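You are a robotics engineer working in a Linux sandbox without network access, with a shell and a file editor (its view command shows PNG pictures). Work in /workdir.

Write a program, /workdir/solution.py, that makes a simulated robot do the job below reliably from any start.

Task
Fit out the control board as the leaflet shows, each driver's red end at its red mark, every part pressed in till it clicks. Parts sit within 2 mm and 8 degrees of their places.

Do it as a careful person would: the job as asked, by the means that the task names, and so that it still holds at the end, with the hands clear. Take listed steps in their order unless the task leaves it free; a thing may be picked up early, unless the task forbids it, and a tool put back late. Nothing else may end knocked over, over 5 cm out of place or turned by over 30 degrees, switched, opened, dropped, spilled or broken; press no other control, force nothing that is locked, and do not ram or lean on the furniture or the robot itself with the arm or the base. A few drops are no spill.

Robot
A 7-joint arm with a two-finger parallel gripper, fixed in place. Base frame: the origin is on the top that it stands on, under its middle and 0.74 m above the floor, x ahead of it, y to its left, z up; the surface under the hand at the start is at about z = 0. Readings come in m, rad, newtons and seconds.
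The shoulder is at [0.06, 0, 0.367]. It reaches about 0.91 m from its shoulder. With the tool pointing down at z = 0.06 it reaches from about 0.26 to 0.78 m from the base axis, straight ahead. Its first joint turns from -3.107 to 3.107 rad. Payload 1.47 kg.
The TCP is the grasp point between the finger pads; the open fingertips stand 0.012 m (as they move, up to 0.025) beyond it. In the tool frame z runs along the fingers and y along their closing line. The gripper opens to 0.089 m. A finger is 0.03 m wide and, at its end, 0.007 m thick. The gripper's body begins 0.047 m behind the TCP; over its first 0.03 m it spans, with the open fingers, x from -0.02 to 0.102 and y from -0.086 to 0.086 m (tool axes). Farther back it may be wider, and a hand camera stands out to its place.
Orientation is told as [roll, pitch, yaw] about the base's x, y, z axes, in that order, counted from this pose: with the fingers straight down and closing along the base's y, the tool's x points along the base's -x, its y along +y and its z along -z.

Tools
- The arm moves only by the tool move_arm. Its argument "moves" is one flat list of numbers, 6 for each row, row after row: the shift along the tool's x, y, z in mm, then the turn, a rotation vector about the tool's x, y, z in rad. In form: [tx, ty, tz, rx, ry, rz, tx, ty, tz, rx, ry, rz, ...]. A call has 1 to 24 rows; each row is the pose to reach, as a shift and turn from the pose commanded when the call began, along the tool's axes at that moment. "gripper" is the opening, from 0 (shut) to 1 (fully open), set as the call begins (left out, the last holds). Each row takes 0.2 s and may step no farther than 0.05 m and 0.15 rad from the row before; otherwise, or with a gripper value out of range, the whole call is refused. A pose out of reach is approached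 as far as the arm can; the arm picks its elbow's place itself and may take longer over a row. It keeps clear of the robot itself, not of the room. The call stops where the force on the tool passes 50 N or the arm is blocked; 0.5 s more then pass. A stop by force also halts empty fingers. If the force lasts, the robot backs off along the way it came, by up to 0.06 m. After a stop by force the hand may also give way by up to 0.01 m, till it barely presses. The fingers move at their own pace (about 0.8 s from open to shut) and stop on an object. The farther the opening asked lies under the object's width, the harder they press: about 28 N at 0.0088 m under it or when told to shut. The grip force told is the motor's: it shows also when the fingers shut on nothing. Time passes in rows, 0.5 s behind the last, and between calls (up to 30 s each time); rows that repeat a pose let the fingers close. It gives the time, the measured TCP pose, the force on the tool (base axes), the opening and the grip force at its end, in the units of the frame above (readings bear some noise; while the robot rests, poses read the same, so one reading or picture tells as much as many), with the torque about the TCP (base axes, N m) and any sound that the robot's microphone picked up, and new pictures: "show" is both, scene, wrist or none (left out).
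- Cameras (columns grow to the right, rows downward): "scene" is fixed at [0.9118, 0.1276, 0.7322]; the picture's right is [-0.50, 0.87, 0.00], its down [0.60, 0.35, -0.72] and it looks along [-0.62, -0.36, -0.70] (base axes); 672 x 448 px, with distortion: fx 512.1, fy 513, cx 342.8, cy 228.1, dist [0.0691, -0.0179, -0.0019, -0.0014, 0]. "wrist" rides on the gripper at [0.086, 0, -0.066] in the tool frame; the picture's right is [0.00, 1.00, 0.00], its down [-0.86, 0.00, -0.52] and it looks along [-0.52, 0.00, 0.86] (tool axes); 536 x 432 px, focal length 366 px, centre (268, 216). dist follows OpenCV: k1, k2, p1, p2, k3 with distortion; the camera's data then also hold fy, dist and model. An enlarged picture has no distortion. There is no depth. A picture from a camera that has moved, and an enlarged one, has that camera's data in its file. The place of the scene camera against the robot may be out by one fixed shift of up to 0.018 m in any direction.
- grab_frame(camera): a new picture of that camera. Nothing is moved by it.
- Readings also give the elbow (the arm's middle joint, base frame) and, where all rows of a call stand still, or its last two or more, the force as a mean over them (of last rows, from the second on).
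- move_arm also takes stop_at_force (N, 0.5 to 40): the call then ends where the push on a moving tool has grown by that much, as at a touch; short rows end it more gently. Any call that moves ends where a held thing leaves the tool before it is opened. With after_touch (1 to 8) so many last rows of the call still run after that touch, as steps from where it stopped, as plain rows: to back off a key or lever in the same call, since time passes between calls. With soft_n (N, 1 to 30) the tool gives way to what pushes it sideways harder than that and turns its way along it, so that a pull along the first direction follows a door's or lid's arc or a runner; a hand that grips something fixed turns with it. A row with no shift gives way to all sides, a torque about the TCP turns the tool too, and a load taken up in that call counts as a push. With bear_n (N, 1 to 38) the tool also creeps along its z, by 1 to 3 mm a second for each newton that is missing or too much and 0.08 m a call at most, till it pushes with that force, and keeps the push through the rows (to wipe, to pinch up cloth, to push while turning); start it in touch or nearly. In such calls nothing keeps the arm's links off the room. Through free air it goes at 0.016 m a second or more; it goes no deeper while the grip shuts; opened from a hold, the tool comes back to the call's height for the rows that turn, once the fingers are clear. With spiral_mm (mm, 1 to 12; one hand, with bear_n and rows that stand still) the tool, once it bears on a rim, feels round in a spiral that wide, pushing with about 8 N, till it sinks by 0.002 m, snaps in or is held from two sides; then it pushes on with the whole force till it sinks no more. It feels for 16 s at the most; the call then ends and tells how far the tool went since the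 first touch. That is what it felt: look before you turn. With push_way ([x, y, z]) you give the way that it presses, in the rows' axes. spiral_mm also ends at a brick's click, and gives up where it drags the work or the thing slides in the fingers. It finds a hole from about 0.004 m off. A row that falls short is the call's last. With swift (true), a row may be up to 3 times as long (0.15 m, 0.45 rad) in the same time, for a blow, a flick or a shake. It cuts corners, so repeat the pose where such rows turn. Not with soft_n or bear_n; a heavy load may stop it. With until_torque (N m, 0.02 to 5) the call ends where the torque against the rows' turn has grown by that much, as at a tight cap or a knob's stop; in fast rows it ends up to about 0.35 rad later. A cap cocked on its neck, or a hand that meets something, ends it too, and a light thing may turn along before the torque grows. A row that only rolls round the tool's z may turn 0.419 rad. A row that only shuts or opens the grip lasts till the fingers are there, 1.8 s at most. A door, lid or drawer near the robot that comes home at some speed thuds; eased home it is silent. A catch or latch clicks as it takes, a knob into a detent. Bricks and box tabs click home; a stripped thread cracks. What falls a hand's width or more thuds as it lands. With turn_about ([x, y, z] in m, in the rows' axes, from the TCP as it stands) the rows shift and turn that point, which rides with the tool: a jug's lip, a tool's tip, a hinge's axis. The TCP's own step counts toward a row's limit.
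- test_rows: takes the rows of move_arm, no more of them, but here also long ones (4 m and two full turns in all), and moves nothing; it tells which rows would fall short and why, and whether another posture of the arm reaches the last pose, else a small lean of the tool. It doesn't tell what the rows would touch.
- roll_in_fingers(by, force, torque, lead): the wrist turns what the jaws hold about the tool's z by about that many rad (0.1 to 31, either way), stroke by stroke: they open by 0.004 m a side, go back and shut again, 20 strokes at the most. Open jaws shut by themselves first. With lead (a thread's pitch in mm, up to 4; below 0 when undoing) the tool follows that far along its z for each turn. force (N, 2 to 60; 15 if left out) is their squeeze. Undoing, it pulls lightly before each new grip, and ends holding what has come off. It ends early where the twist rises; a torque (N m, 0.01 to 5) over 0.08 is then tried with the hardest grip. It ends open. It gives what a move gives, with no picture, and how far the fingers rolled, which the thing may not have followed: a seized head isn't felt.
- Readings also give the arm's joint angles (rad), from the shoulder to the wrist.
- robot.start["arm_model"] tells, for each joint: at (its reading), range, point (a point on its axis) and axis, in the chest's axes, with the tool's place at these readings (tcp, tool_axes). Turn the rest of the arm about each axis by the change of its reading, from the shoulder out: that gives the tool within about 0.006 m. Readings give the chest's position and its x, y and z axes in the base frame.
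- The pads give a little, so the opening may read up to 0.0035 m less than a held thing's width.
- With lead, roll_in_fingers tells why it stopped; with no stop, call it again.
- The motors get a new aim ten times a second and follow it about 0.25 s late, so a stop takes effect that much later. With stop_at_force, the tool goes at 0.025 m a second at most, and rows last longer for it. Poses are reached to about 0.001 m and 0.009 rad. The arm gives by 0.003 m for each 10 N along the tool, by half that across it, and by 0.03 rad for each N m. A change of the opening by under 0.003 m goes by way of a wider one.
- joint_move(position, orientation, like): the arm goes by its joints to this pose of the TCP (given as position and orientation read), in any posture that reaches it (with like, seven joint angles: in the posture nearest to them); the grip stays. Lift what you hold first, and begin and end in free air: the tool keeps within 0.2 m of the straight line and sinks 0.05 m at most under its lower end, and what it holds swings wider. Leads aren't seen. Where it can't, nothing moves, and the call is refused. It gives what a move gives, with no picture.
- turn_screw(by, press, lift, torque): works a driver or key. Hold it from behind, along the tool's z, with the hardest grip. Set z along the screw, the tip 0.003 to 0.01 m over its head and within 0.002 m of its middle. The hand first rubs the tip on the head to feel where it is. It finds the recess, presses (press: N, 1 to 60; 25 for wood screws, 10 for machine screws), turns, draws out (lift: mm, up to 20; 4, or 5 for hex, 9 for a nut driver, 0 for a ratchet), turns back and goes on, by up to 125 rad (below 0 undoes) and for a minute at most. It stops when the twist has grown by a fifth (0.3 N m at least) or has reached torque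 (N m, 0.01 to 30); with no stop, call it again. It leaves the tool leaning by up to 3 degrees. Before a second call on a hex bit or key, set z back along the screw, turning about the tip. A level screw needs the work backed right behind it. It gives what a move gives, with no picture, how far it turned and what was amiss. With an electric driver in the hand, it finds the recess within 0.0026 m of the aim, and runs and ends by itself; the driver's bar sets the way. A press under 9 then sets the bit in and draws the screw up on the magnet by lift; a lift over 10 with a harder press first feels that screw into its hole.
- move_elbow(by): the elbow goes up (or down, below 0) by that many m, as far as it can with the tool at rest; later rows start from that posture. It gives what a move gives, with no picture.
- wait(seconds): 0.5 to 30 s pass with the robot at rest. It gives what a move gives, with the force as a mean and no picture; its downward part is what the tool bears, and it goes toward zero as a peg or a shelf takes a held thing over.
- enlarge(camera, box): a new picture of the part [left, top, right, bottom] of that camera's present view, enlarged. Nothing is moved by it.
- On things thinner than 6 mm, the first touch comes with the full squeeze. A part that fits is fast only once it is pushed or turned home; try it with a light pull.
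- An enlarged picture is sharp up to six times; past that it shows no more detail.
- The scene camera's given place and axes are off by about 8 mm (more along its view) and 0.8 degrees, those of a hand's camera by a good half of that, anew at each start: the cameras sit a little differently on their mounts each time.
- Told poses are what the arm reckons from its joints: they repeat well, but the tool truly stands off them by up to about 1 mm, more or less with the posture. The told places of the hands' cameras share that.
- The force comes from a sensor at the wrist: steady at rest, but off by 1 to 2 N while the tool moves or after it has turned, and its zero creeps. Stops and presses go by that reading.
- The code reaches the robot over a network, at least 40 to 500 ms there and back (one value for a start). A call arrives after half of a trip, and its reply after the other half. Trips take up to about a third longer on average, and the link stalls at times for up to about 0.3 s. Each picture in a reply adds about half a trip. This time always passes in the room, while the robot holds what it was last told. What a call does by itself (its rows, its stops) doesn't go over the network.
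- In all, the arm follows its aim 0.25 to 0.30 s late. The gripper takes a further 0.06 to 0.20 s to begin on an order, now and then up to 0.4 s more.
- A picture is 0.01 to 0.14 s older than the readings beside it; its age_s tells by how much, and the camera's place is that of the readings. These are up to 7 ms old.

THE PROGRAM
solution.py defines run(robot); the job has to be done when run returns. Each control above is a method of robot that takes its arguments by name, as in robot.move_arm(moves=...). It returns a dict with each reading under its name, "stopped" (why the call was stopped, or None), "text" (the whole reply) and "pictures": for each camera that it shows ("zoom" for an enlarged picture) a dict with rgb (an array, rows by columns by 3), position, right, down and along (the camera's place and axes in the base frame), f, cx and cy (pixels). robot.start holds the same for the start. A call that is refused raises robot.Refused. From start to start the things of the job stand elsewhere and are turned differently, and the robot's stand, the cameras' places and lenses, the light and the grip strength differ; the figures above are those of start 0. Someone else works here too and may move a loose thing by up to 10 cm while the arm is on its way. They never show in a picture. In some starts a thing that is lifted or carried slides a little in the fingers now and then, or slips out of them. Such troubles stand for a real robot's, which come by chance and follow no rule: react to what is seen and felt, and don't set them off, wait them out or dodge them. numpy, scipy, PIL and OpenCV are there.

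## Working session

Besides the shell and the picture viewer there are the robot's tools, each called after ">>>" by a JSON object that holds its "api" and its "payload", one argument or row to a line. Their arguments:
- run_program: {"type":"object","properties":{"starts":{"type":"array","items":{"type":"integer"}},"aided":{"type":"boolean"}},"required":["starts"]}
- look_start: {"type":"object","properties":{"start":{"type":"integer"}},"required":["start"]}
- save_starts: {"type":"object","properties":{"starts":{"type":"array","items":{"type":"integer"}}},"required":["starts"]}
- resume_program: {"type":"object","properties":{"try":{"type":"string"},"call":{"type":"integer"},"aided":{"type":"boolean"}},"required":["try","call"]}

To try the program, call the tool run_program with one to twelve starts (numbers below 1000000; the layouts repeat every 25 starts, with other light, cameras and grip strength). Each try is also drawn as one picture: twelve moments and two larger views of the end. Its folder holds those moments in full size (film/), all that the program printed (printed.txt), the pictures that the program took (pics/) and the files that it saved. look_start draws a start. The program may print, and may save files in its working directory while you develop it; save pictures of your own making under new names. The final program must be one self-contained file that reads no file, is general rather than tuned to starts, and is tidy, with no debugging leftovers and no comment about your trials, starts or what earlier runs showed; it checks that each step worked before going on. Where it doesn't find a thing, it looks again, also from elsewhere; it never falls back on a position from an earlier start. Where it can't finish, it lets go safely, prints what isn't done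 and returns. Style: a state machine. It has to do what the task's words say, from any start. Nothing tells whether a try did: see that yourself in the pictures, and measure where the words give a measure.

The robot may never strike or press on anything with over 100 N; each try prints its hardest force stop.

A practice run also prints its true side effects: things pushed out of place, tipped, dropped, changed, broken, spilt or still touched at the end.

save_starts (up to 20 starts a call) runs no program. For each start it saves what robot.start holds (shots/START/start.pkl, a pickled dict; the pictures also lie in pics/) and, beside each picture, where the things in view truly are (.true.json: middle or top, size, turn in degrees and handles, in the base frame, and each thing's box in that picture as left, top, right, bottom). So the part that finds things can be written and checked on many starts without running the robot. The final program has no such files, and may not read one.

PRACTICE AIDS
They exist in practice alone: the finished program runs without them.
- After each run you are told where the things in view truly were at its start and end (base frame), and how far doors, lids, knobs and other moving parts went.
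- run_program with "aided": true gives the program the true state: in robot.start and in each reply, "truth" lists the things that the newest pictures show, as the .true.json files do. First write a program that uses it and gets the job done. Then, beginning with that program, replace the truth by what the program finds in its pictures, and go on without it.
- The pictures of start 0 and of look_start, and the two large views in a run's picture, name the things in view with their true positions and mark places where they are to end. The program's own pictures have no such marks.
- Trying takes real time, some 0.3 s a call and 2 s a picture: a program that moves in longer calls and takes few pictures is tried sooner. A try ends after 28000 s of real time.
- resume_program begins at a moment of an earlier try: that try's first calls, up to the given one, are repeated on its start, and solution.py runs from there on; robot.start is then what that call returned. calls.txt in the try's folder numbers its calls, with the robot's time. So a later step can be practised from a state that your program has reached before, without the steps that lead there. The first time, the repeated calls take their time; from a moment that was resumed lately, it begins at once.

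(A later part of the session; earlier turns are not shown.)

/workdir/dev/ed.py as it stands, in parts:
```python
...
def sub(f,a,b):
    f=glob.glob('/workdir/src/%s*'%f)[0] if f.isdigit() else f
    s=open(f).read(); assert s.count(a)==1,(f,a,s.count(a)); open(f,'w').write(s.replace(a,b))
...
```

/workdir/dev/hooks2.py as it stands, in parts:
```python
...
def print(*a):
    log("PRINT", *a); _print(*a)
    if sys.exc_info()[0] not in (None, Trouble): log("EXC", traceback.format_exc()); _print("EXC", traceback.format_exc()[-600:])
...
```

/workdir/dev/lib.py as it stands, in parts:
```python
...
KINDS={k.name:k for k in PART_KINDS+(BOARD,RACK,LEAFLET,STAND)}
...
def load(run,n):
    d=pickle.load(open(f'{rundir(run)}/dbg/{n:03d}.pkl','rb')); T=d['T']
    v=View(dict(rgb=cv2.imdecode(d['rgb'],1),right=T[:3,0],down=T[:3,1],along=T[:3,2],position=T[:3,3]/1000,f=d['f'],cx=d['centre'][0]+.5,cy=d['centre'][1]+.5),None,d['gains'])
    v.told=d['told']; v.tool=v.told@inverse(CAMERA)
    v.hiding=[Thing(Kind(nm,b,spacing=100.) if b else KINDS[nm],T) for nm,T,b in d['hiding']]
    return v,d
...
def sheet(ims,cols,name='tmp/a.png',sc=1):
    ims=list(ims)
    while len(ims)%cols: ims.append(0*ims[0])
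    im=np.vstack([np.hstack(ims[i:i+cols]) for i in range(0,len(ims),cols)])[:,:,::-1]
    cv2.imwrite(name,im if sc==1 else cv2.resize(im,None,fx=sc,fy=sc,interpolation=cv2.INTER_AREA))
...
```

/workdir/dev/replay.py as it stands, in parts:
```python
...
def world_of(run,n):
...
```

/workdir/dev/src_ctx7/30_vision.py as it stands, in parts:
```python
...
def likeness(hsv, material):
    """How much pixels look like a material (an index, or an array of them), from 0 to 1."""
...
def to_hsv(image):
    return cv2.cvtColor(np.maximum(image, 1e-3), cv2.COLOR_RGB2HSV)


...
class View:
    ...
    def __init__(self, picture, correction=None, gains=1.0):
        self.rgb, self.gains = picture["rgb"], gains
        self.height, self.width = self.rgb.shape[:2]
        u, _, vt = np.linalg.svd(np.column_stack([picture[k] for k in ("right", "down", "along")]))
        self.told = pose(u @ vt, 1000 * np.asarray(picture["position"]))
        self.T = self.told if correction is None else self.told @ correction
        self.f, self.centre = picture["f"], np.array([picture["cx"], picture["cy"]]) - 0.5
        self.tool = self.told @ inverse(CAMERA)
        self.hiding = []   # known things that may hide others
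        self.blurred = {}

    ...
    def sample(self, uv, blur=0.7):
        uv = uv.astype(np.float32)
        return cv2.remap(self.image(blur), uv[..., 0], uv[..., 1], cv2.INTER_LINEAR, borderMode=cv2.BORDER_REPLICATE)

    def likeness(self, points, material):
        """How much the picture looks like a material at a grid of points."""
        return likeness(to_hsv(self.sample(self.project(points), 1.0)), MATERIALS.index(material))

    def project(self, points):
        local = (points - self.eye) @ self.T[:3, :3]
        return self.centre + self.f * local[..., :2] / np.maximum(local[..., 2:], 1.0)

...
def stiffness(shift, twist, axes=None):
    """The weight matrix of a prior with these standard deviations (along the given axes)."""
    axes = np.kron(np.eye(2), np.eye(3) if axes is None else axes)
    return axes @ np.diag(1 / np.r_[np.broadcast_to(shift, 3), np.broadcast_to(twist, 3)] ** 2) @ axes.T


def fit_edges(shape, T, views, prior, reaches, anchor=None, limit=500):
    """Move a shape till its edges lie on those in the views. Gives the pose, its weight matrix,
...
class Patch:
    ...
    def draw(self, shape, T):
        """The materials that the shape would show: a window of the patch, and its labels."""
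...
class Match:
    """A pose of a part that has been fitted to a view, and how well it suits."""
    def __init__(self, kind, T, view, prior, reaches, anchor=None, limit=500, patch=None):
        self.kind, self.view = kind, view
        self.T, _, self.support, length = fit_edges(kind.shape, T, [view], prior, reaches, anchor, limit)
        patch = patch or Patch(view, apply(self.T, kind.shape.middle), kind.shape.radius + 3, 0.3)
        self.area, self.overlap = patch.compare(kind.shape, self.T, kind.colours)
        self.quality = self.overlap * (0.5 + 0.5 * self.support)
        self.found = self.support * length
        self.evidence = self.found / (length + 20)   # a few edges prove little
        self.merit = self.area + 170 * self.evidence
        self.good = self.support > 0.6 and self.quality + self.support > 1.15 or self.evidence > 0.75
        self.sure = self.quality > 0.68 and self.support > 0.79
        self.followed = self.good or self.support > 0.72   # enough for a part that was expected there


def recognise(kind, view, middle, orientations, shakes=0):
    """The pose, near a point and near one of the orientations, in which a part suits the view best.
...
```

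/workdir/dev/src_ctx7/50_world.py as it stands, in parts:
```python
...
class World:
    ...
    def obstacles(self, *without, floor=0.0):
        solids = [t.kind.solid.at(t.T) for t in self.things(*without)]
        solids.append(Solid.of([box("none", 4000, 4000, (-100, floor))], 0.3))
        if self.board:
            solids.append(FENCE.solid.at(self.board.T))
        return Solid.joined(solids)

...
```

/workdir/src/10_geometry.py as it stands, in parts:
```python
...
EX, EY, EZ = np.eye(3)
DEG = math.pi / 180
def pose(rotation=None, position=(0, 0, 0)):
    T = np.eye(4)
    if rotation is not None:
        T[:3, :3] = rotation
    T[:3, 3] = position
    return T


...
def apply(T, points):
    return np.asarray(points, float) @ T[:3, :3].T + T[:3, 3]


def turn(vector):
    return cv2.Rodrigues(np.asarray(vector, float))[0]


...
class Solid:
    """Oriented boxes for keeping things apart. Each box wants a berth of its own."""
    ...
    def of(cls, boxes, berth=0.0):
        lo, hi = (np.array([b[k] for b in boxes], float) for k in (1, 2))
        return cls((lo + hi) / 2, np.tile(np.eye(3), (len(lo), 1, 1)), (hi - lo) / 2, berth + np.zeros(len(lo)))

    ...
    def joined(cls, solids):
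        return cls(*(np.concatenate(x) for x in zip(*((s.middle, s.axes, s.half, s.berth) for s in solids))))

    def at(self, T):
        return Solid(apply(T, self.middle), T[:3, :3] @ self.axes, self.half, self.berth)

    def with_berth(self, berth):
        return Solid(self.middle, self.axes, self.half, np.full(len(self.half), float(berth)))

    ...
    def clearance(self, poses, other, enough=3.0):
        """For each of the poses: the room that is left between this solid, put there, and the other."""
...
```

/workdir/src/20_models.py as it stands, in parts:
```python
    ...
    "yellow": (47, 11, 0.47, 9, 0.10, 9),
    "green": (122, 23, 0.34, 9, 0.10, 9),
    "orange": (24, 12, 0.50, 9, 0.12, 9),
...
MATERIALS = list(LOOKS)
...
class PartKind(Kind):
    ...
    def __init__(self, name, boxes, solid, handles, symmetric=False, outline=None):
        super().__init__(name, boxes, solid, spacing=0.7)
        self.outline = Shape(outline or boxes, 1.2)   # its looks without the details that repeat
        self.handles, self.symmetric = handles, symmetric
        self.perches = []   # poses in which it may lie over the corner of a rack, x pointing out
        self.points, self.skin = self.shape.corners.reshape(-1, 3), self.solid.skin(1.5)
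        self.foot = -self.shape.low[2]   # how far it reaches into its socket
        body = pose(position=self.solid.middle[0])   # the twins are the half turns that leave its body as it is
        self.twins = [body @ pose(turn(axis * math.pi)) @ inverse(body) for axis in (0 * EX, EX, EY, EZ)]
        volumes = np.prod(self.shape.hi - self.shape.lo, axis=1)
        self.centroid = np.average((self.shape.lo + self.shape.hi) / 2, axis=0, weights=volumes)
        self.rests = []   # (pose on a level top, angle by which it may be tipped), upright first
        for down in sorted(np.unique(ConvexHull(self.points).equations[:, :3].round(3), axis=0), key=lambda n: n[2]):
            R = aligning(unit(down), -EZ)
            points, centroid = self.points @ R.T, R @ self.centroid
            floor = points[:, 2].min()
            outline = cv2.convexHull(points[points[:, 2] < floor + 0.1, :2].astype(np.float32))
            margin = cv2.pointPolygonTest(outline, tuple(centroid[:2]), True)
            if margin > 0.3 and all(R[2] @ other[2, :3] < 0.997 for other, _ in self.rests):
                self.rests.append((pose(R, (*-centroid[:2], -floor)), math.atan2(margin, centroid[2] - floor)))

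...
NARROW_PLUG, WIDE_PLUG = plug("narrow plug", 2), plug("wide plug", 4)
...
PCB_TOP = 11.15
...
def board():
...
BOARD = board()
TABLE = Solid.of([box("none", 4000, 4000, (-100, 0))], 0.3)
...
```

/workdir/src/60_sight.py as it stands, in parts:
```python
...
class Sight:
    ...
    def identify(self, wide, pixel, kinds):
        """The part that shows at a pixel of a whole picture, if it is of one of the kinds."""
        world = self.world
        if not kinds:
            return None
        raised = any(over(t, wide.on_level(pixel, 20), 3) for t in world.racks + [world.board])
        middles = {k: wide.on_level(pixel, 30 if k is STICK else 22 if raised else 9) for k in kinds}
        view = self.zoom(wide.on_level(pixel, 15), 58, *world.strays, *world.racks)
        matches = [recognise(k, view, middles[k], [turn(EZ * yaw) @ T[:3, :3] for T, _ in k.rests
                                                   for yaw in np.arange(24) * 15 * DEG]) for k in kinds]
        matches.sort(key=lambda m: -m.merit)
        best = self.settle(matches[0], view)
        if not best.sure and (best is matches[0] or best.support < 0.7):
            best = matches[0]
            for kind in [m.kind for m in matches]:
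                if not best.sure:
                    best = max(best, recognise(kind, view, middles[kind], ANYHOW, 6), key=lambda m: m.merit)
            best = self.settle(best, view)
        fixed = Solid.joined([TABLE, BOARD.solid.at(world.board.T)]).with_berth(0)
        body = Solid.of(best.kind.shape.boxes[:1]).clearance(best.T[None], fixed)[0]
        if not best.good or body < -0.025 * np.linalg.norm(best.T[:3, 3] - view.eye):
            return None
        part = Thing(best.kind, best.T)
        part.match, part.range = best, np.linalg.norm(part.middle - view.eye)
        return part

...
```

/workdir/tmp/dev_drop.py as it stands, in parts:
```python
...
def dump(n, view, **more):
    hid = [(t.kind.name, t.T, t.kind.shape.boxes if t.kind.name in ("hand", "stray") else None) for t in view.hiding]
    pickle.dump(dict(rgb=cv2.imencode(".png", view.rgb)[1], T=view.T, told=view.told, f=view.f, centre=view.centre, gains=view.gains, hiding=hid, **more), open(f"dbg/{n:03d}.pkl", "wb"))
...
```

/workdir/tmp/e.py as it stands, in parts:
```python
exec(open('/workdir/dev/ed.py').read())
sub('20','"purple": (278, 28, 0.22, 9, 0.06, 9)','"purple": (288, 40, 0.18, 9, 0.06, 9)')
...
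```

```bash
cd /workdir && cat dev/idtest.py dev/lib.py dev/replay.py; sed -n 140,207p src/10_geometry.py; python3 dev/mo.py 024_start20 4 448 450 453 455 458 460 463 467
```

```text
exec(open('/workdir/dev/replay.py').read())
# re-run identification on logged dumps: idtest.py run [numbers]
run=sys.argv[1]; ns=[int(a) for a in sys.argv[2:]] or sorted(int(os.path.basename(f)[:3]) for f in glob.glob(rundir(run)+'/dbg/*_id.jpg'))
scans=sorted(int(os.path.basename(f)[:3]) for f in glob.glob(rundir(run)+'/dbg/*_scan.jpg'))
ims=[]
for n in ns:
    view,d=load(run,n); kinds=[KINDS[k] for k in d['kinds']]; t=time.time()
    w=world_of(run,min(s for s in scans if s>n)); S=Sight.__new__(Sight); S.world=w; S.zoom=lambda *a:view
    old=Match(KINDS[d['kind']],d['pose'],view,stiffness(1.5,.1),(.5,.35))
    got=[]; _s=Sight.settle; S.settle=lambda m,v:(got.append((m,_s(S,m,v))),got[-1][1])[1]
    part=S.identify(view,view.project(d['middle']),kinds); best=got[-1][1]; deep=len(got)>1
    dd=np.linalg.norm(apply(best.T,best.kind.shape.middle)-apply(old.T,old.kind.shape.middle))
    if deep or dd>3 or best.kind is not old.kind or len(sys.argv)>2 or not part:
        print(n,old.kind.name,'q%.2f s%.2f'%(old.quality,old.support),'->',best.kind.name if part else 'STRAY','q%.2f s%.2f'%(best.quality,best.support),'moved %.1f'%dd,'turned %.0f'%(np.linalg.norm(difference(best.T,old.T)[3:])/DEG),'deep' if deep else '','rest' if best is not got[-1][0] else 'FREE','d %.0f'%np.linalg.norm(best.T[:3,3]-view.eye),'%.1fs'%(time.time()-t),flush=True)
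        ims.append(draw(view,[(best.kind.shape,best.T)],text='%d %s s%.2f'%(n,best.kind.name,best.support)))
if ims: sheet(ims[:12],4,'tmp/a.png',0.75)
import glob,pickle,time,sys,os,json
for _f in sorted(glob.glob('/workdir/src/*.py')): exec(compile(open(_f).read(),_f,'exec'))
np.set_printoptions(precision=2,suppress=True,linewidth=170)
KINDS={k.name:k for k in PART_KINDS+(BOARD,RACK,LEAFLET,STAND)}
def rundir(r): return glob.glob('/workdir/runs/'+(r if '_' in str(r) else '%03d*'%int(r)))[0]
def load(run,n):
    d=pickle.load(open(f'{rundir(run)}/dbg/{n:03d}.pkl','rb')); T=d['T']
    v=View(dict(rgb=cv2.imdecode(d['rgb'],1),right=T[:3,0],down=T[:3,1],along=T[:3,2],position=T[:3,3]/1000,f=d['f'],cx=d['centre'][0]+.5,cy=d['centre'][1]+.5),None,d['gains'])
    v.told=d['told']; v.tool=v.told@inverse(CAMERA)
    v.hiding=[Thing(Kind(nm,b,spacing=100.) if b else KINDS[nm],T) for nm,T,b in d['hiding']]
    return v,d
def draw(view,items,k=1,C=0,text=''):
    im=np.ascontiguousarray((255*np.clip(view.rgb*(view.gains/255),0,1)**.75).astype('u1'))
    if k!=1: im=cv2.resize(im,None,fx=k,fy=k,interpolation=cv2.INTER_CUBIC)
    for shape,T in items:
        e=Edges(shape,T,view,5000)
        for p in (view.project(apply(T,e.points))+.5)*k-.5: cv2.circle(im,tuple(int(round(v*16)) for v in p),10,(255,0,255),-1,cv2.LINE_AA,4)
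    out=np.zeros((432*k,536*k,3),'u1'); im=im[:432*k,:536*k]; out[:im.shape[0],:im.shape[1]]=im
    if C: out=out[(216-C//2)*k:(216+C//2)*k,(268-C//2)*k:(268+C//2)*k].copy()
    cv2.putText(out,text,(3,14),0,0.5,(255,255,0),1); return out
def sheet(ims,cols,name='tmp/a.png',sc=1):
    ims=list(ims)
    while len(ims)%cols: ims.append(0*ims[0])
    im=np.vstack([np.hstack(ims[i:i+cols]) for i in range(0,len(ims),cols)])[:,:,::-1]
    cv2.imwrite(name,im if sc==1 else cv2.resize(im,None,fx=sc,fy=sc,interpolation=cv2.INTER_AREA))
def fitdims(build,P0,views,Ts,reaches=(1,.7,.5,.35,.25,.25),sig=1.0,zsig=1.5,spacing=0.7,priors=None):
    """fit named dims of a boxes() builder to views, each with own pose"""
    keys=list(P0); p0=np.array([P0[k] for k in keys],float); p=p0.copy(); Ts=list(Ts); T0=list(Ts); n=len(p)
    mk=lambda p:build(type('o',(),dict(zip(keys,p))))
    for reach in reaches:
        sh=Shape(mk(p),spacing); H=np.eye(n)/sig**2; g=(p-p0)/sig**2; keep=[]
        dlo=[];dhi=[];db=[]
        for i in range(n):
            q=p.copy(); q[i]+=1e-3; B=mk(q); dlo.append((np.array([b[1] for b in B])-sh.lo)/1e-3); dhi.append((np.array([b[2] for b in B])-sh.hi)/1e-3); db.append((np.array([b[3] for b in B])-sh.bevel)/1e-3)
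        dlo,dhi,db=map(np.array,(dlo,dhi,db))
        for k,v in enumerate(views):
            pr=stiffness((2,2,zsig),0.05,v.T[:3,:3]) if priors is None else priors[k]
            Ts[k]=T=fit_edges(sh,Ts[k],[v],pr,(reach,),T0[k],2000)[0]
            e=Edges(sh,T,v,2000)
            if len(e.index)<6: continue
            e.search(T,reach); r,J=e.linearised(T); b=sh.edge_box[e.index]; s=sh.share[e.index]
            dP=dlo[:,b]*(1-s)+dhi[:,b]*s+e.rounding*db[:,b,None]
            Jd=np.einsum('pnk,nk->np',dP,J[:,:3]@T[:3,:3]); w=0.1*e.weight/(max(e.reach/4,.5)**2+r**2)
            A=(J.T*w)@J+pr; Bm=(J.T*w)@Jd; gp=(J.T*w)@r+pr@difference(T,T0[k])
            H+=(Jd.T*w)@Jd-Bm.T@np.linalg.solve(A,Bm); g+=(Jd.T*w)@r-Bm.T@np.linalg.solve(A,gp)
        p=p-np.linalg.solve(H,g)
    print({k:(round(float(a),2),round(float(s),2)) for k,a,s in zip(keys,p,np.sqrt(np.diag(np.linalg.inv(H))))})
    return Shape(mk(p),spacing),Ts
def unpack(d):
    T=d['T']
    v=View(dict(rgb=cv2.imdecode(d['rgb'],1),right=T[:3,0],down=T[:3,1],along=T[:3,2],position=T[:3,3]/1000,f=d['f'],cx=d['centre'][0]+.5,cy=d['centre'][1]+.5),None,d['gains'])
    v.told=d['told']; v.tool=v.told@inverse(CAMERA)
    v.hiding=[Thing(Kind(nm,b,spacing=100.) if b else KINDS[nm],T) for nm,T,b in d['hiding']]
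    return v
def fitshared(build,P0,groups,reaches=(1.5,1,.7,.5,.35,.25,.25),sig=1.0,vs=0.2,spacing=0.7):
    """groups: [T, views]; shared pose per group, small shift per view"""
    keys=list(P0); p0=np.array([P0[k] for k in keys],float); p=p0.copy(); n=len(p); mk=lambda p:build(type('o',(),dict(zip(keys,p))))
    Ts=[g[0] for g in groups]; S=[np.zeros((len(g[1]),3)) for g in groups]; N=n+6*len(groups)+3*sum(len(s) for s in S)
    for reach in reaches:
      for it in range(2):
        sh=Shape(mk(p),spacing); H=np.eye(N)*1e-3; g=np.zeros(N); H[:n,:n]=np.eye(n)/sig**2; g[:n]=(p-p0)/sig**2; dlo=[];dhi=[];db=[]
        for i in range(n):
            q=p.copy(); q[i]+=1e-3; B=mk(q); dlo.append((np.array([b[1] for b in B])-sh.lo)/1e-3); dhi.append((np.array([b[2] for b in B])-sh.hi)/1e-3); db.append((np.array([b[3] for b in B])-sh.bevel)/1e-3)
        dlo,dhi,db=map(np.array,(dlo,dhi,db)); o=n+6*len(groups); idx=[]
        for k,(_,views) in enumerate(groups):
            for j,v in enumerate(views):
                H[o:o+3,o:o+3]+=np.eye(3)/vs**2; g[o:o+3]+=S[k][j]/vs**2; T=shifted(Ts[k],S[k][j]); e=Edges(sh,T,v,2000); idx.append((k,j,o)); o+=3
                if len(e.index)<6: continue
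                e.search(T,reach); r,J=e.linearised(T); b=sh.edge_box[e.index]; s=sh.share[e.index]
                Jd=np.einsum('pnk,nk->np',dlo[:,b]*(1-s)+dhi[:,b]*s+e.rounding*db[:,b,None],J[:,:3]@T[:3,:3]); w=0.1*e.weight/(max(e.reach/4,.5)**2+r**2)
                A=np.c_[Jd,J,J[:,:3]]; ix=np.r_[:n,n+6*k:n+6*k+6,o-3:o]; H[np.ix_(ix,ix)]+=(A.T*w)@A; g[ix]+=(A.T*w)@r
        d=-np.linalg.solve(H,g); p=p+d[:n]; Ts=[nudged(T,d[n+6*k:n+6*k+6]) for k,T in enumerate(Ts)]
        for k,j,o in idx: S[k][j]+=d[o:o+3]
    print({k:(round(float(a),2),round(float(s),2)) for k,a,s in zip(keys,p,np.sqrt(np.diag(np.linalg.inv(H))))}); print('view shifts rms',np.concatenate(S).std(0),'lowest',[round(apply(T,sh.corners.reshape(-1,3))[:,2].min(),2) for T in Ts])
    return Shape(mk(p),spacing),Ts,S
def partgroups(name):
    return [[T,[unpack(v) for v in vs]] for f in sorted(glob.glob('/workdir/runs/018*/parts.pkl')) for k,T,vs in pickle.load(open(f,'rb')) if k==name]
exec(open('/workdir/dev/lib.py').read())
class R: pass
def sl(T): return math.acos(np.clip(-T[2,2],-1,1))/DEG
def world_of(run,n):
    s=int(rundir(run).split('start')[1])%25
    r=R(); r.start=pickle.load(open(f'/workdir/shots/{s}/start.pkl','rb')); w=World(Arm(r)); w.unknown=LOW
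    d=pickle.load(open(f'{rundir(run)}/dbg/{n:03d}.pkl','rb'))
    for k,T in d['things']:
        if k=='board': w.board=Thing(BOARD,T)
        elif k=='leaflet': w.leaflet=Thing(LEAFLET,T)
        elif k=='rack': w.racks.append(Thing(RACK,T))
        elif k=='stray': w.strays.append(Thing(Kind('stray',[box('none',20,20,(0,25))],spacing=100.),T))
        elif k!='stand':
            so=[so for so in SOCKETS if so.kind.name==k and any(np.abs(S-T).max()<1e-3 for S in w.seats(so))]
            if so: w.seated[so[0]]=Thing(KINDS[k],T)
            else: w.loose.append(Thing(KINDS[k],T))
    return w
SO={s.name:s for s in SOCKETS}; fi=lambda x:int(np.isfinite(x).sum())
        return depth[index, hit], hit, np.argmax([e[index, hit] for e in enter], axis=0)


class Solid:
    """Oriented boxes for keeping things apart. Each box wants a berth of its own."""

    def __init__(self, middle, axes, half, berth):
        self.middle, self.axes, self.half, self.berth = middle, axes, half, berth

    @classmethod
    def of(cls, boxes, berth=0.0):
        lo, hi = (np.array([b[k] for b in boxes], float) for k in (1, 2))
        return cls((lo + hi) / 2, np.tile(np.eye(3), (len(lo), 1, 1)), (hi - lo) / 2, berth + np.zeros(len(lo)))

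    @classmethod
    def joined(cls, solids):
        return cls(*(np.concatenate(x) for x in zip(*((s.middle, s.axes, s.half, s.berth) for s in solids))))

    def at(self, T):
        return Solid(apply(T, self.middle), T[:3, :3] @ self.axes, self.half, self.berth)

    def with_berth(self, berth):
        return Solid(self.middle, self.axes, self.half, np.full(len(self.half), float(berth)))

    def skin(self, spacing):
        """Points all over the boxes' faces."""
        points = []
        for middle, axes, half in zip(self.middle, self.axes, self.half):
            grid = np.array(list(itertools.product(*(np.linspace(-1, 1, math.ceil(2 * h / spacing) + 1) for h in half))))
            points.append(middle + (grid[np.abs(grid).max(1) == 1] * half) @ axes.T)
        return np.concatenate(points)

    def near(self, point, reach):
        chosen = self.distances(point) < reach
        return Solid(self.middle[chosen], self.axes[chosen], self.half[chosen], self.berth[chosen])

    def distances(self, points):
        """From each point to each box, less the box's berth."""
        local = points @ self.axes.transpose(1, 0, 2).reshape(3, 3 * len(self.half))
        local = local.reshape(*points.shape[:-1], len(self.half), 3) - np.einsum("ni,nij->nj", self.middle, self.axes)
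        return np.linalg.norm(np.maximum(np.abs(local) - self.half, 0), axis=-1) - self.berth

    def clearance(self, poses, other, enough=3.0):
        """For each of the poses: the room that is left between this solid, put there, and the other."""
        if len(poses) > 300:
            return np.concatenate([self.clearance(poses[k:k + 300], other, enough) for k in range(0, len(poses), 300)])
        middle = self.middle @ poses[:, :3, :3].transpose(0, 2, 1) + poses[:, None, :3, 3]
        reach = np.linalg.norm(self.half, axis=1) + self.berth + enough
        k, a, b = np.nonzero(other.distances(middle) < reach[:, None])
        gaps = box_gaps(middle[k, a], poses[k, :3, :3] @ self.axes[a], self.half[a],
                        other.middle[b], other.axes[b], other.half[b]) - self.berth[a] - other.berth[b]
        room = np.full(len(poses), enough)
        np.minimum.at(room, k, gaps)
        return room


def box_gaps(middle_a, axes_a, half_a, middle_b, axes_b, half_b):
    """The widest gap along any separating axis, for pairs of boxes; below 0 where they overlap."""
    R = axes_a.transpose(0, 2, 1) @ axes_b
    t, size = np.einsum("nij,ni->nj", axes_a, middle_b - middle_a), np.abs(R)
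    faces_a = np.abs(t) - half_a - np.einsum("njk,nk->nj", size, half_b)
    faces_b = np.abs(np.einsum("nj,njk->nk", t, R)) - half_b - np.einsum("nj,njk->nk", half_a, size)
    i, j = [1, 2, 0], [2, 0, 1]
    edges = (np.abs(t[:, j, None] * R[:, i] - t[:, i, None] * R[:, j])
             - half_a[:, i, None] * size[:, j] - half_a[:, j, None] * size[:, i]
             - half_b[:, None, i] * size[:, :, j] - half_b[:, None, j] * size[:, :, i])
    edges = np.where(size < 0.999, edges / np.sqrt(np.maximum(1 - R ** 2, 1e-6)), -np.inf)
    return np.maximum(np.maximum(faces_a, faces_b).max(1), edges.max((1, 2)))
```

View /workdir/tmp/a.png

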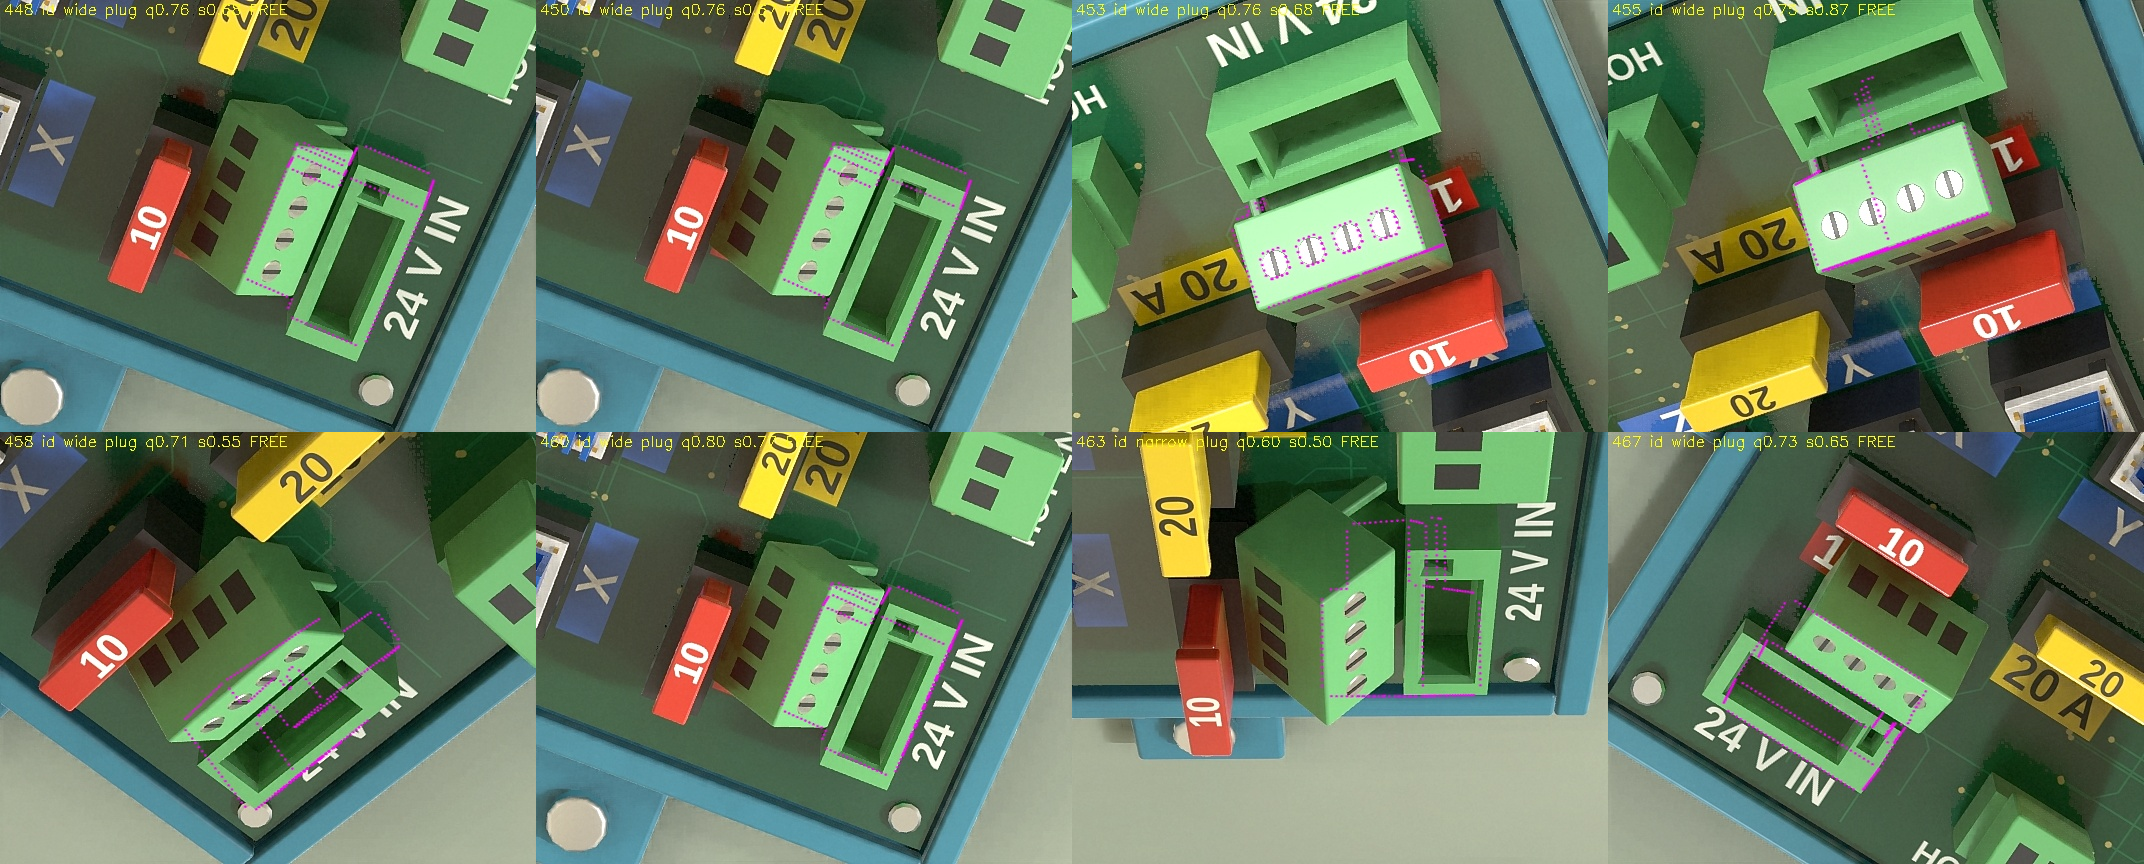

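```bash
cd /workdir && export OMP_NUM_THREADS=1 OPENBLAS_NUM_THREADS=1 && cat > tmp/t1.py <<'E'
exec(open('/workdir/dev/replay.py').read())
run='024_start20'
w=world_of(run,449); fixed=w.obstacles(*w.loose,*w.strays).with_berth(0)
v,d=load(run,453); T=d['pose']
# refine a true pose over several views
vs=[load(run,n) for n in (448,450,453,455,458,460,463,467)]
B=w.board.T
best=[]
for tilt in (-40,-50,-60,-70,40,50,60,70):
  for yaw in (0,180):
    R=B[:3,:3]@turn(EZ*yaw*DEG)@turn(EX*tilt*DEG)
    for v,d in vs[:1]:
        mid=np.array([472,-192,22.])
        T=pose(R,mid-R@WIDE_PLUG.shape.middle)
        T=fit_edges(WIDE_PLUG.outline,T,[x[0] for x in vs[:5]],stiffness(4,.2),(4,3,2,1.2,.8,.5))
        best.append((T[2],tilt,yaw,T[0]))
best.sort(key=lambda b:-b[0]); print([(round(b[0],2),b[1],b[2]) for b in best])
T=best[0][3]; print(apply(T,WIDE_PLUG.shape.middle), WIDE_PLUG.solid.with_berth(0).clearance(T[None],fixed))
ims=[]
for v,d in vs:
    k=KINDS[d['kind']]
    m=Match(WIDE_PLUG,T,v,stiffness(1.5,.1),(1,.6,.35)); o=Match(k,d['pose'],v,stiffness(.1,.001),(.35,))
    print('true merit %.0f area %.0f s %.2f q %.2f'%(m.merit,m.area,m.support,m.quality),'| old merit %.0f area %.0f s %.2f q %.2f'%(o.merit,o.area,o.support,o.quality),'pen',k.solid.with_berth(0).clearance(o.T[None],fixed),apply(o.T,k.shape.middle))
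    ims.append(draw(v,[(WIDE_PLUG.shape,m.T)]))
sheet(ims,4,sc=0.7)
E
python3 tmp/t1.py
```

```text
[(np.float64(0.79), -40, 0), (np.float64(0.79), -50, 0), (np.float64(0.47), 50, 180), (np.float64(0.46), 70, 180), (np.float64(0.46), -70, 0), (np.float64(0.44), 40, 0), (np.float64(0.44), -60, 0), (np.float64(0.41), 40, 180), (np.float64(0.38), 50, 0), (np.float64(0.38), -70, 180), (np.float64(0.36), 60, 180), (np.float64(0.35), -60, 180), (np.float64(0.35), 70, 0), (np.float64(0.34), -50, 180), (np.float64(0.33), -40, 180), (np.float64(0.27), 60, 0)]
[ 471.72 -191.92   18.43] [-1.31]
true merit 132 area -4 s 0.87 q 0.62 | old merit 224 area 125 s 0.68 q 0.70 pen [-11.73] [ 463.73 -196.86   17.38]
true merit 133 area -2 s 0.86 q 0.62 | old merit 233 area 134 s 0.68 q 0.70 pen [-11.84] [ 463.74 -196.92   17.66]
true merit 309 area 182 s 0.81 q 0.73 | old merit 318 area 226 s 0.60 q 0.72 pen [-3.26] [ 470.7  -193.19   17.26]
true merit 302 area 173 s 0.82 q 0.73 | old merit 307 area 185 s 0.79 q 0.72 pen [-6.46] [ 471.18 -194.97   18.94]
true merit 2 area -137 s 0.89 q 0.58 | old merit 173 area 89 s 0.56 q 0.71 pen [-14.64] [ 464.38 -199.75   20.37]
true merit 125 area -13 s 0.88 q 0.60 | old merit 233 area 116 s 0.77 q 0.71 pen [-12.23] [ 463.18 -197.39   16.49]
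true merit 177 area 44 s 0.84 q 0.67 | old merit 195 area 134 s 0.43 q 0.59 pen [-0.82] [ 471.27 -201.79   27.11]
true merit 113 area -30 s 0.91 q 0.60 | old merit 301 area 205 s 0.65 q 0.73 pen [1.22] [ 464.9  -192.26   33.89]
```

View /workdir/tmp/a.png

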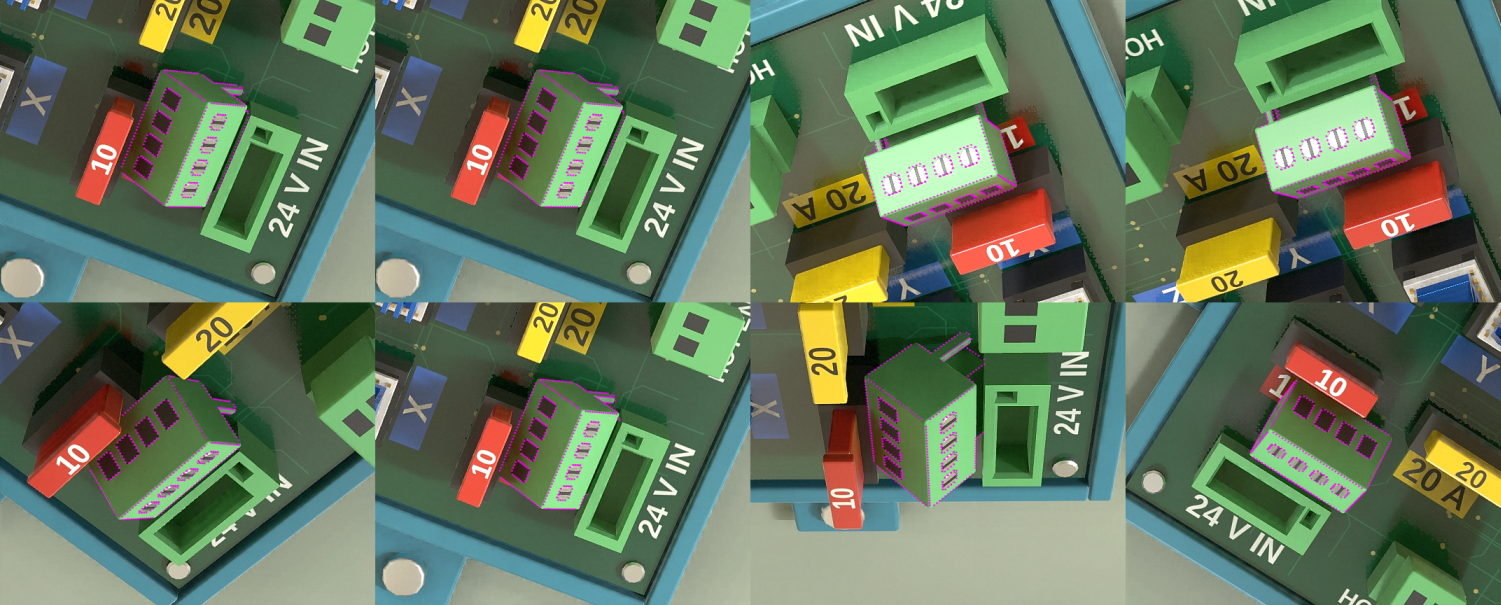

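```bash
cd /workdir && export OMP_NUM_THREADS=1 OPENBLAS_NUM_THREADS=1 && cat >> tmp/t1.py <<'E'
pickle.dump(T,open('tmp/trueplug.pkl','wb'))
for v,d in vs[:8]:
    m=Match(WIDE_PLUG,T,v,stiffness(1.5,.1),(1,.6,.35))
    pts=apply(m.T,np.array([(0,-5,12.1),(8,-5,12.1),(-8,-5,12.1),(0,-8,2),(0,5.5,12.1)]))
    hsv=to_hsv(v.sample(v.project(pts)[None],1.5))[0]
    print(hsv.round(2).tolist(), likeness(hsv,MATERIALS.index('green')), likeness(hsv,MATERIALS.index('pcb')))
    pts=apply(B,np.array([(-40,-22,PCB_TOP),(-38,-45,PCB_TOP),(-75,-25,PCB_TOP),(-42,3,PCB_TOP)]))
    print('   pcb',to_hsv(v.sample(v.project(pts)[None],1.5))[0].round(2).tolist())
E
python3 tmp/t1.py | tail -16 | sed 's/\(\.[0-9][0-9]\)[0-9]*/\1/g'
```

```text
[[93.58, 0.56, 0.36], [101.44, 0.56, 0.37], [96.76, 0.56, 0.37], [121.34, 0.46, 0.83], [41.38, 0.81, 0.15]] [0.   0.8  0.22 1.   0.  ] [1. 1. 1. 0. 0.]
   pcb [[124.41, 0.73, 0.14], [127.75, 0.36, 0.27], [128.33, 0.36, 0.27], [111.19, 0.31, 0.23]]
[[94.37, 0.56, 0.37], [101.98, 0.56, 0.38], [96.59, 0.56, 0.38], [121.47, 0.46, 0.87], [41.61, 0.79, 0.17]] [0.   0.87 0.2  1.   0.  ] [1. 1. 1. 0. 0.]
   pcb [[125.81, 0.75, 0.14], [127.68, 0.36, 0.28], [128.03, 0.34, 0.28], [110.05, 0.31, 0.23]]
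[[81.91, 0.44, 0.46], [104.09, 0.43, 0.49], [76.40, 0.47, 0.46], [120.51, 0.33, 1.03], [32.75, 0.54, 0.31]] [0. 1. 0. 1. 0.] [0.63 0.6  0.04 0.   0.  ]
   pcb [[117.75, 0.43, 0.57], [103.11, 0.28, 0.36], [95.51, 0.27, 0.37], [144.05, 0.33, 0.25]]
[[72.16, 0.43, 0.38], [102.04, 0.41, 0.41], [64.93, 0.47, 0.38], [120.88, 0.33, 0.91], [27.70, 0.56, 0.28]] [0.   0.88 0.   0.97 0.  ] [0. 1. 0. 0. 0.]
   pcb [[116.72, 0.41, 0.54], [101.79, 0.31, 0.31], [97.73, 0.27, 0.31], [138.33, 0.31, 0.21]]
[[96.95, 0.54, 0.34], [100.97, 0.52, 0.36], [99.73, 0.52, 0.37], [120.40, 0.44, 0.81], [38.34, 0.80, 0.17]] [0.25 0.75 0.59 1.   0.  ] [1. 1. 1. 0. 0.]
   pcb [[123.61, 0.76, 0.10], [114.61, 0.27, 0.28], [117.95, 0.31, 0.27], [125.66, 0.46, 0.15]]
[[94.55, 0.56, 0.38], [102.26, 0.55, 0.40], [96.94, 0.55, 0.40], [121.26, 0.46, 0.89], [41.75, 0.79, 0.18]] [0.   0.91 0.24 1.   0.  ] [1. 1. 1. 0. 0.]
   pcb [[118.48, 0.62, 0.18], [126.76, 0.34, 0.28], [127.73, 0.36, 0.28], [111.37, 0.30, 0.25]]
[[89.95, 0.54, 0.34], [90.73, 0.56, 0.36], [98.30, 0.50, 0.38], [120.90, 0.46, 0.82], [35.88, 0.77, 0.18]] [0.   0.   0.41 1.   0.  ] [1. 1. 1. 0. 0.]
   pcb [[120.86, 0.76, 0.10], [119.33, 0.49, 0.72], [119.86, 0.44, 0.83], [76.62, 0.25, 0.28]]
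[[96.73, 0.56, 0.36], [105.36, 0.54, 0.37], [94.94, 0.56, 0.36], [121.75, 0.47, 0.81], [49.22, 0.74, 0.15]] [0.22 1.   0.   1.   0.  ] [1. 1. 1. 0. 0.]
   pcb [[105.59, 0.54, 0.37], [122.79, 0.33, 0.27], [127.61, 0.28, 0.28], [126.12, 0.34, 0.20]]
```

```bash
cd /workdir && export OMP_NUM_THREADS=1 OPENBLAS_NUM_THREADS=1 && cp -r src dev/src_ctx8 && cat dev/ed.py && cat dev/blobtest.py && python3 - <<'E'
exec(open('/workdir/dev/ed.py').read())
sub('20','"green": (122, 23, 0.34, 9, 0.10, 9),','"green": (116, 29, 0.34, 9, 0.10, 9),')
E
(timeout 280 python3 dev/idtest.py 024_start20 448 450 453 455 458 460 463 467 469 473 475 > tmp/o1.txt &) ; timeout 280 python3 dev/idtest.py 024_start1 395 397 398 400 404 408 409 413; sleep 20; cat tmp/o1.txt
```

```text
import glob
def sub(f,a,b):
    f=glob.glob('/workdir/src/%s*'%f)[0] if f.isdigit() else f
    s=open(f).read(); assert s.count(a)==1,(f,a,s.count(a)); open(f,'w').write(s.replace(a,b))
def between(f,a,b,new):
    f=glob.glob('/workdir/src/%s*'%f)[0] if f.isdigit() else f
    s=open(f).read(); assert s.count(a)==1,(f,a,s.count(a)); i=s.index(a); k=s.index(b,i+1) if b else len(s); open(f,'w').write(s[:i]+new+s[k:])
exec(open('/workdir/dev/replay.py').read())
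import random
fs=[f.replace('.jpg','').rsplit('_',1)[0] for f in glob.glob('runs/02[123]_start*/dbg/*_scan.jpg')]; random.seed(1); random.shuffle(fs); k=0
for f in ['runs/023_start3/dbg/%d'%n for n in (352,355,358)]+fs[:int(sys.argv[1])]:
    run,n=f.split('/')[1],int(f.split('/')[-1]); v,d=load(run,n); w=world_of(run,n)
    if not v.overlooks(w.board.middle[None],-60)[0]: continue
    S=Sight(w); hsv=to_hsv(v.image(0.8)); vivid=hsv[...,1]*hsv[...,2]>0.06; k+=1
    colours=[vivid&(np.max([likeness(hsv,m) for m in fam],axis=0)>0.5) for fam in FAMILIES]; tried=np.zeros(hsv.shape[:2],bool)
    while b:=S.next_blob(v,hsv,colours,tried):
        px=b[0]; tried[px[:,1],px[:,0]]=True; c=v.on_level(px.mean(0),12)
        if over(w.board,c): print(run,n,apply(inverse(w.board.T),c).round(),'area %.0f'%(len(px)/v.scale_at(c)**2),np.median(hsv[px[:,1],px[:,0]],0))
print(k,'views')
395 wide plug q0.86 s0.80 -> wide plug q0.86 s0.80 moved 0.1 turned 0  FREE d 328 1.2s
397 narrow plug q0.71 s0.62 -> wide plug q0.77 s0.80 moved 22.0 turned 99 deep FREE d 164 3.6s
398 narrow plug q0.69 s0.60 -> wide plug q0.76 s0.79 moved 21.9 turned 102 deep FREE d 164 1.9s
400 wide plug q0.64 s0.68 -> wide plug q0.64 s0.68 moved 0.1 turned 0 deep FREE d 165 9.0s
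404 wide plug q0.64 s0.65 -> wide plug q0.63 s0.64 moved 0.1 turned 0 deep FREE d 166 7.9s
408 wide plug q0.57 s0.31 -> STRAY q0.57 s0.31 moved 1.1 turned 2 deep FREE d 160 4.4s
409 wide plug q0.61 s0.40 -> wide plug q0.76 s0.73 moved 8.4 turned 179 deep FREE d 166 9.6s
413 wide plug q0.80 s0.69 -> wide plug q0.80 s0.78 moved 10.3 turned 173 deep FREE d 327 10.0s
448 wide plug q0.70 s0.69 -> STRAY q0.76 s0.66 moved 0.5 turned 2 deep FREE d 313 6.6s
450 wide plug q0.70 s0.69 -> STRAY q0.76 s0.67 moved 0.4 turned 1 deep FREE d 313 7.2s
453 wide plug q0.77 s0.69 -> wide plug q0.78 s0.68 moved 0.1 turned 0 deep FREE d 229 9.9s
455 wide plug q0.70 s0.82 -> STRAY q0.73 s0.58 moved 3.1 turned 131 deep FREE d 171 6.9s
458 wide plug q0.70 s0.54 -> wide plug q0.77 s0.67 moved 10.9 turned 135 deep FREE d 162 4.6s
460 wide plug q0.71 s0.78 -> STRAY q0.79 s0.74 moved 0.5 turned 2 deep FREE d 333 8.9s
463 narrow plug q0.60 s0.46 -> STRAY q0.54 s0.30 moved 9.5 turned 116 deep FREE d 161 5.0s
467 wide plug q0.73 s0.65 -> STRAY q0.69 s0.54 moved 12.1 turned 74 deep FREE d 316 6.2s
469 wide plug q0.53 s0.53 -> STRAY q0.75 s0.66 moved 5.6 turned 132 deep FREE d 183 5.0s
473 wide plug q0.67 s0.58 -> wide plug q0.75 s0.84 moved 15.2 turned 26 deep FREE d 183 2.0s
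475 wide plug q0.71 s0.49 -> wide plug q0.83 s0.81 moved 0.9 turned 6 deep FREE d 241 2.1s
```

```bash
cd /workdir && export OMP_NUM_THREADS=1 OPENBLAS_NUM_THREADS=1 && python3 - <<'E'
exec(open('/workdir/dev/ed.py').read())
sub('30','''        self.merit = self.area + 170 * self.evidence
        self.good = self.support > 0.6 and self.quality + self.support > 1.15 or self.evidence > 0.75
        self.sure = self.quality > 0.68 and self.support > 0.79
''','''        # How much deeper it reaches into the ground than its distance can be misjudged.
        self.sunk = max(-kind.body.clearance(self.T[None], view.ground)[0] - 0.02 * np.linalg.norm(self.T[:3, 3] - view.eye), 0)
        self.merit = self.area + 170 * self.evidence - 30 * self.sunk
        self.good = self.support > 0.6 and self.quality + self.support > 1.15 or self.evidence > 0.75
        self.sure = self.quality > 0.68 and self.support > 0.79
''')
sub('30','''        self.hiding = []   # known things that may hide others
''','''        self.hiding, self.ground = [], TABLE   # known things that may hide others, and what no part can reach into
''')
sub('20','''        self.handles, self.symmetric = handles, symmetric
''','''        self.handles, self.symmetric, self.body = handles, symmetric, Solid.of(boxes[:1])
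''')
sub('60','''        matches = [recognise(k, view''','''        view.ground = Solid.joined([TABLE, BOARD.solid.at(world.board.T)]).with_berth(0)
        matches = [recognise(k, view''')
sub('60','''        fixed = Solid.joined([TABLE, BOARD.solid.at(world.board.T)]).with_berth(0)
        body = Solid.of(best.kind.shape.boxes[:1]).clearance(best.T[None], fixed)[0]
        if not best.good or body < -0.025 * np.linalg.norm(best.T[:3, 3] - view.eye):
''','''        if not best.good or best.sunk > 1:
''')
E
cat >> tmp/o.txt <<'E'
E
(timeout 280 python3 dev/idtest.py 024_start20 448 450 453 455 458 460 463 467 469 473 475 > tmp/o1.txt; cp tmp/a.png tmp/b.png ) & timeout 280 python3 dev/idtest.py 024_start1 395 397 398 400 404 408 409 413; wait; cat tmp/o1.txt
```

```text
395 wide plug q0.86 s0.80 -> wide plug q0.86 s0.80 moved 0.1 turned 0  FREE d 328 1.2s
397 narrow plug q0.71 s0.62 -> wide plug q0.77 s0.80 moved 22.0 turned 99 deep FREE d 164 4.5s
398 narrow plug q0.69 s0.60 -> wide plug q0.76 s0.79 moved 21.9 turned 102 deep FREE d 164 1.9s
400 wide plug q0.64 s0.68 -> wide plug q0.64 s0.68 moved 0.1 turned 0 deep FREE d 165 7.6s
404 wide plug q0.64 s0.65 -> wide plug q0.63 s0.64 moved 0.1 turned 0 deep FREE d 166 9.7s
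408 wide plug q0.57 s0.31 -> STRAY q0.59 s0.39 moved 9.4 turned 26 deep FREE d 150 5.2s
409 wide plug q0.61 s0.40 -> wide plug q0.76 s0.73 moved 8.4 turned 179 deep FREE d 166 10.8s
413 wide plug q0.80 s0.69 -> wide plug q0.80 s0.78 moved 10.3 turned 173 deep FREE d 327 9.0s
448 wide plug q0.70 s0.69 -> STRAY q0.63 s0.39 moved 19.0 turned 93 deep FREE d 294 5.4s
450 wide plug q0.70 s0.69 -> wide plug q0.73 s0.68 moved 1.2 turned 180 deep FREE d 312 5.1s
453 wide plug q0.77 s0.69 -> wide plug q0.78 s0.68 moved 0.1 turned 0 deep FREE d 229 8.7s
455 wide plug q0.70 s0.82 -> STRAY q0.73 s0.58 moved 3.1 turned 131 deep FREE d 171 6.7s
458 wide plug q0.70 s0.54 -> wide plug q0.77 s0.67 moved 10.9 turned 135 deep FREE d 162 2.7s
460 wide plug q0.71 s0.78 -> STRAY q0.64 s0.42 moved 27.2 turned 91 deep FREE d 306 6.1s
463 narrow plug q0.60 s0.46 -> STRAY q0.53 s0.31 moved 6.6 turned 122 deep FREE d 151 5.5s
467 wide plug q0.73 s0.65 -> STRAY q0.62 s0.43 moved 4.7 turned 105 deep FREE d 308 5.7s
469 wide plug q0.53 s0.53 -> STRAY q0.58 s0.29 moved 8.4 turned 118 deep FREE d 182 3.1s
473 wide plug q0.67 s0.58 -> wide plug q0.75 s0.84 moved 15.2 turned 26 deep FREE d 183 2.2s
475 wide plug q0.71 s0.49 -> wide plug q0.83 s0.81 moved 0.9 turned 6 deep FREE d 241 2.2s
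```

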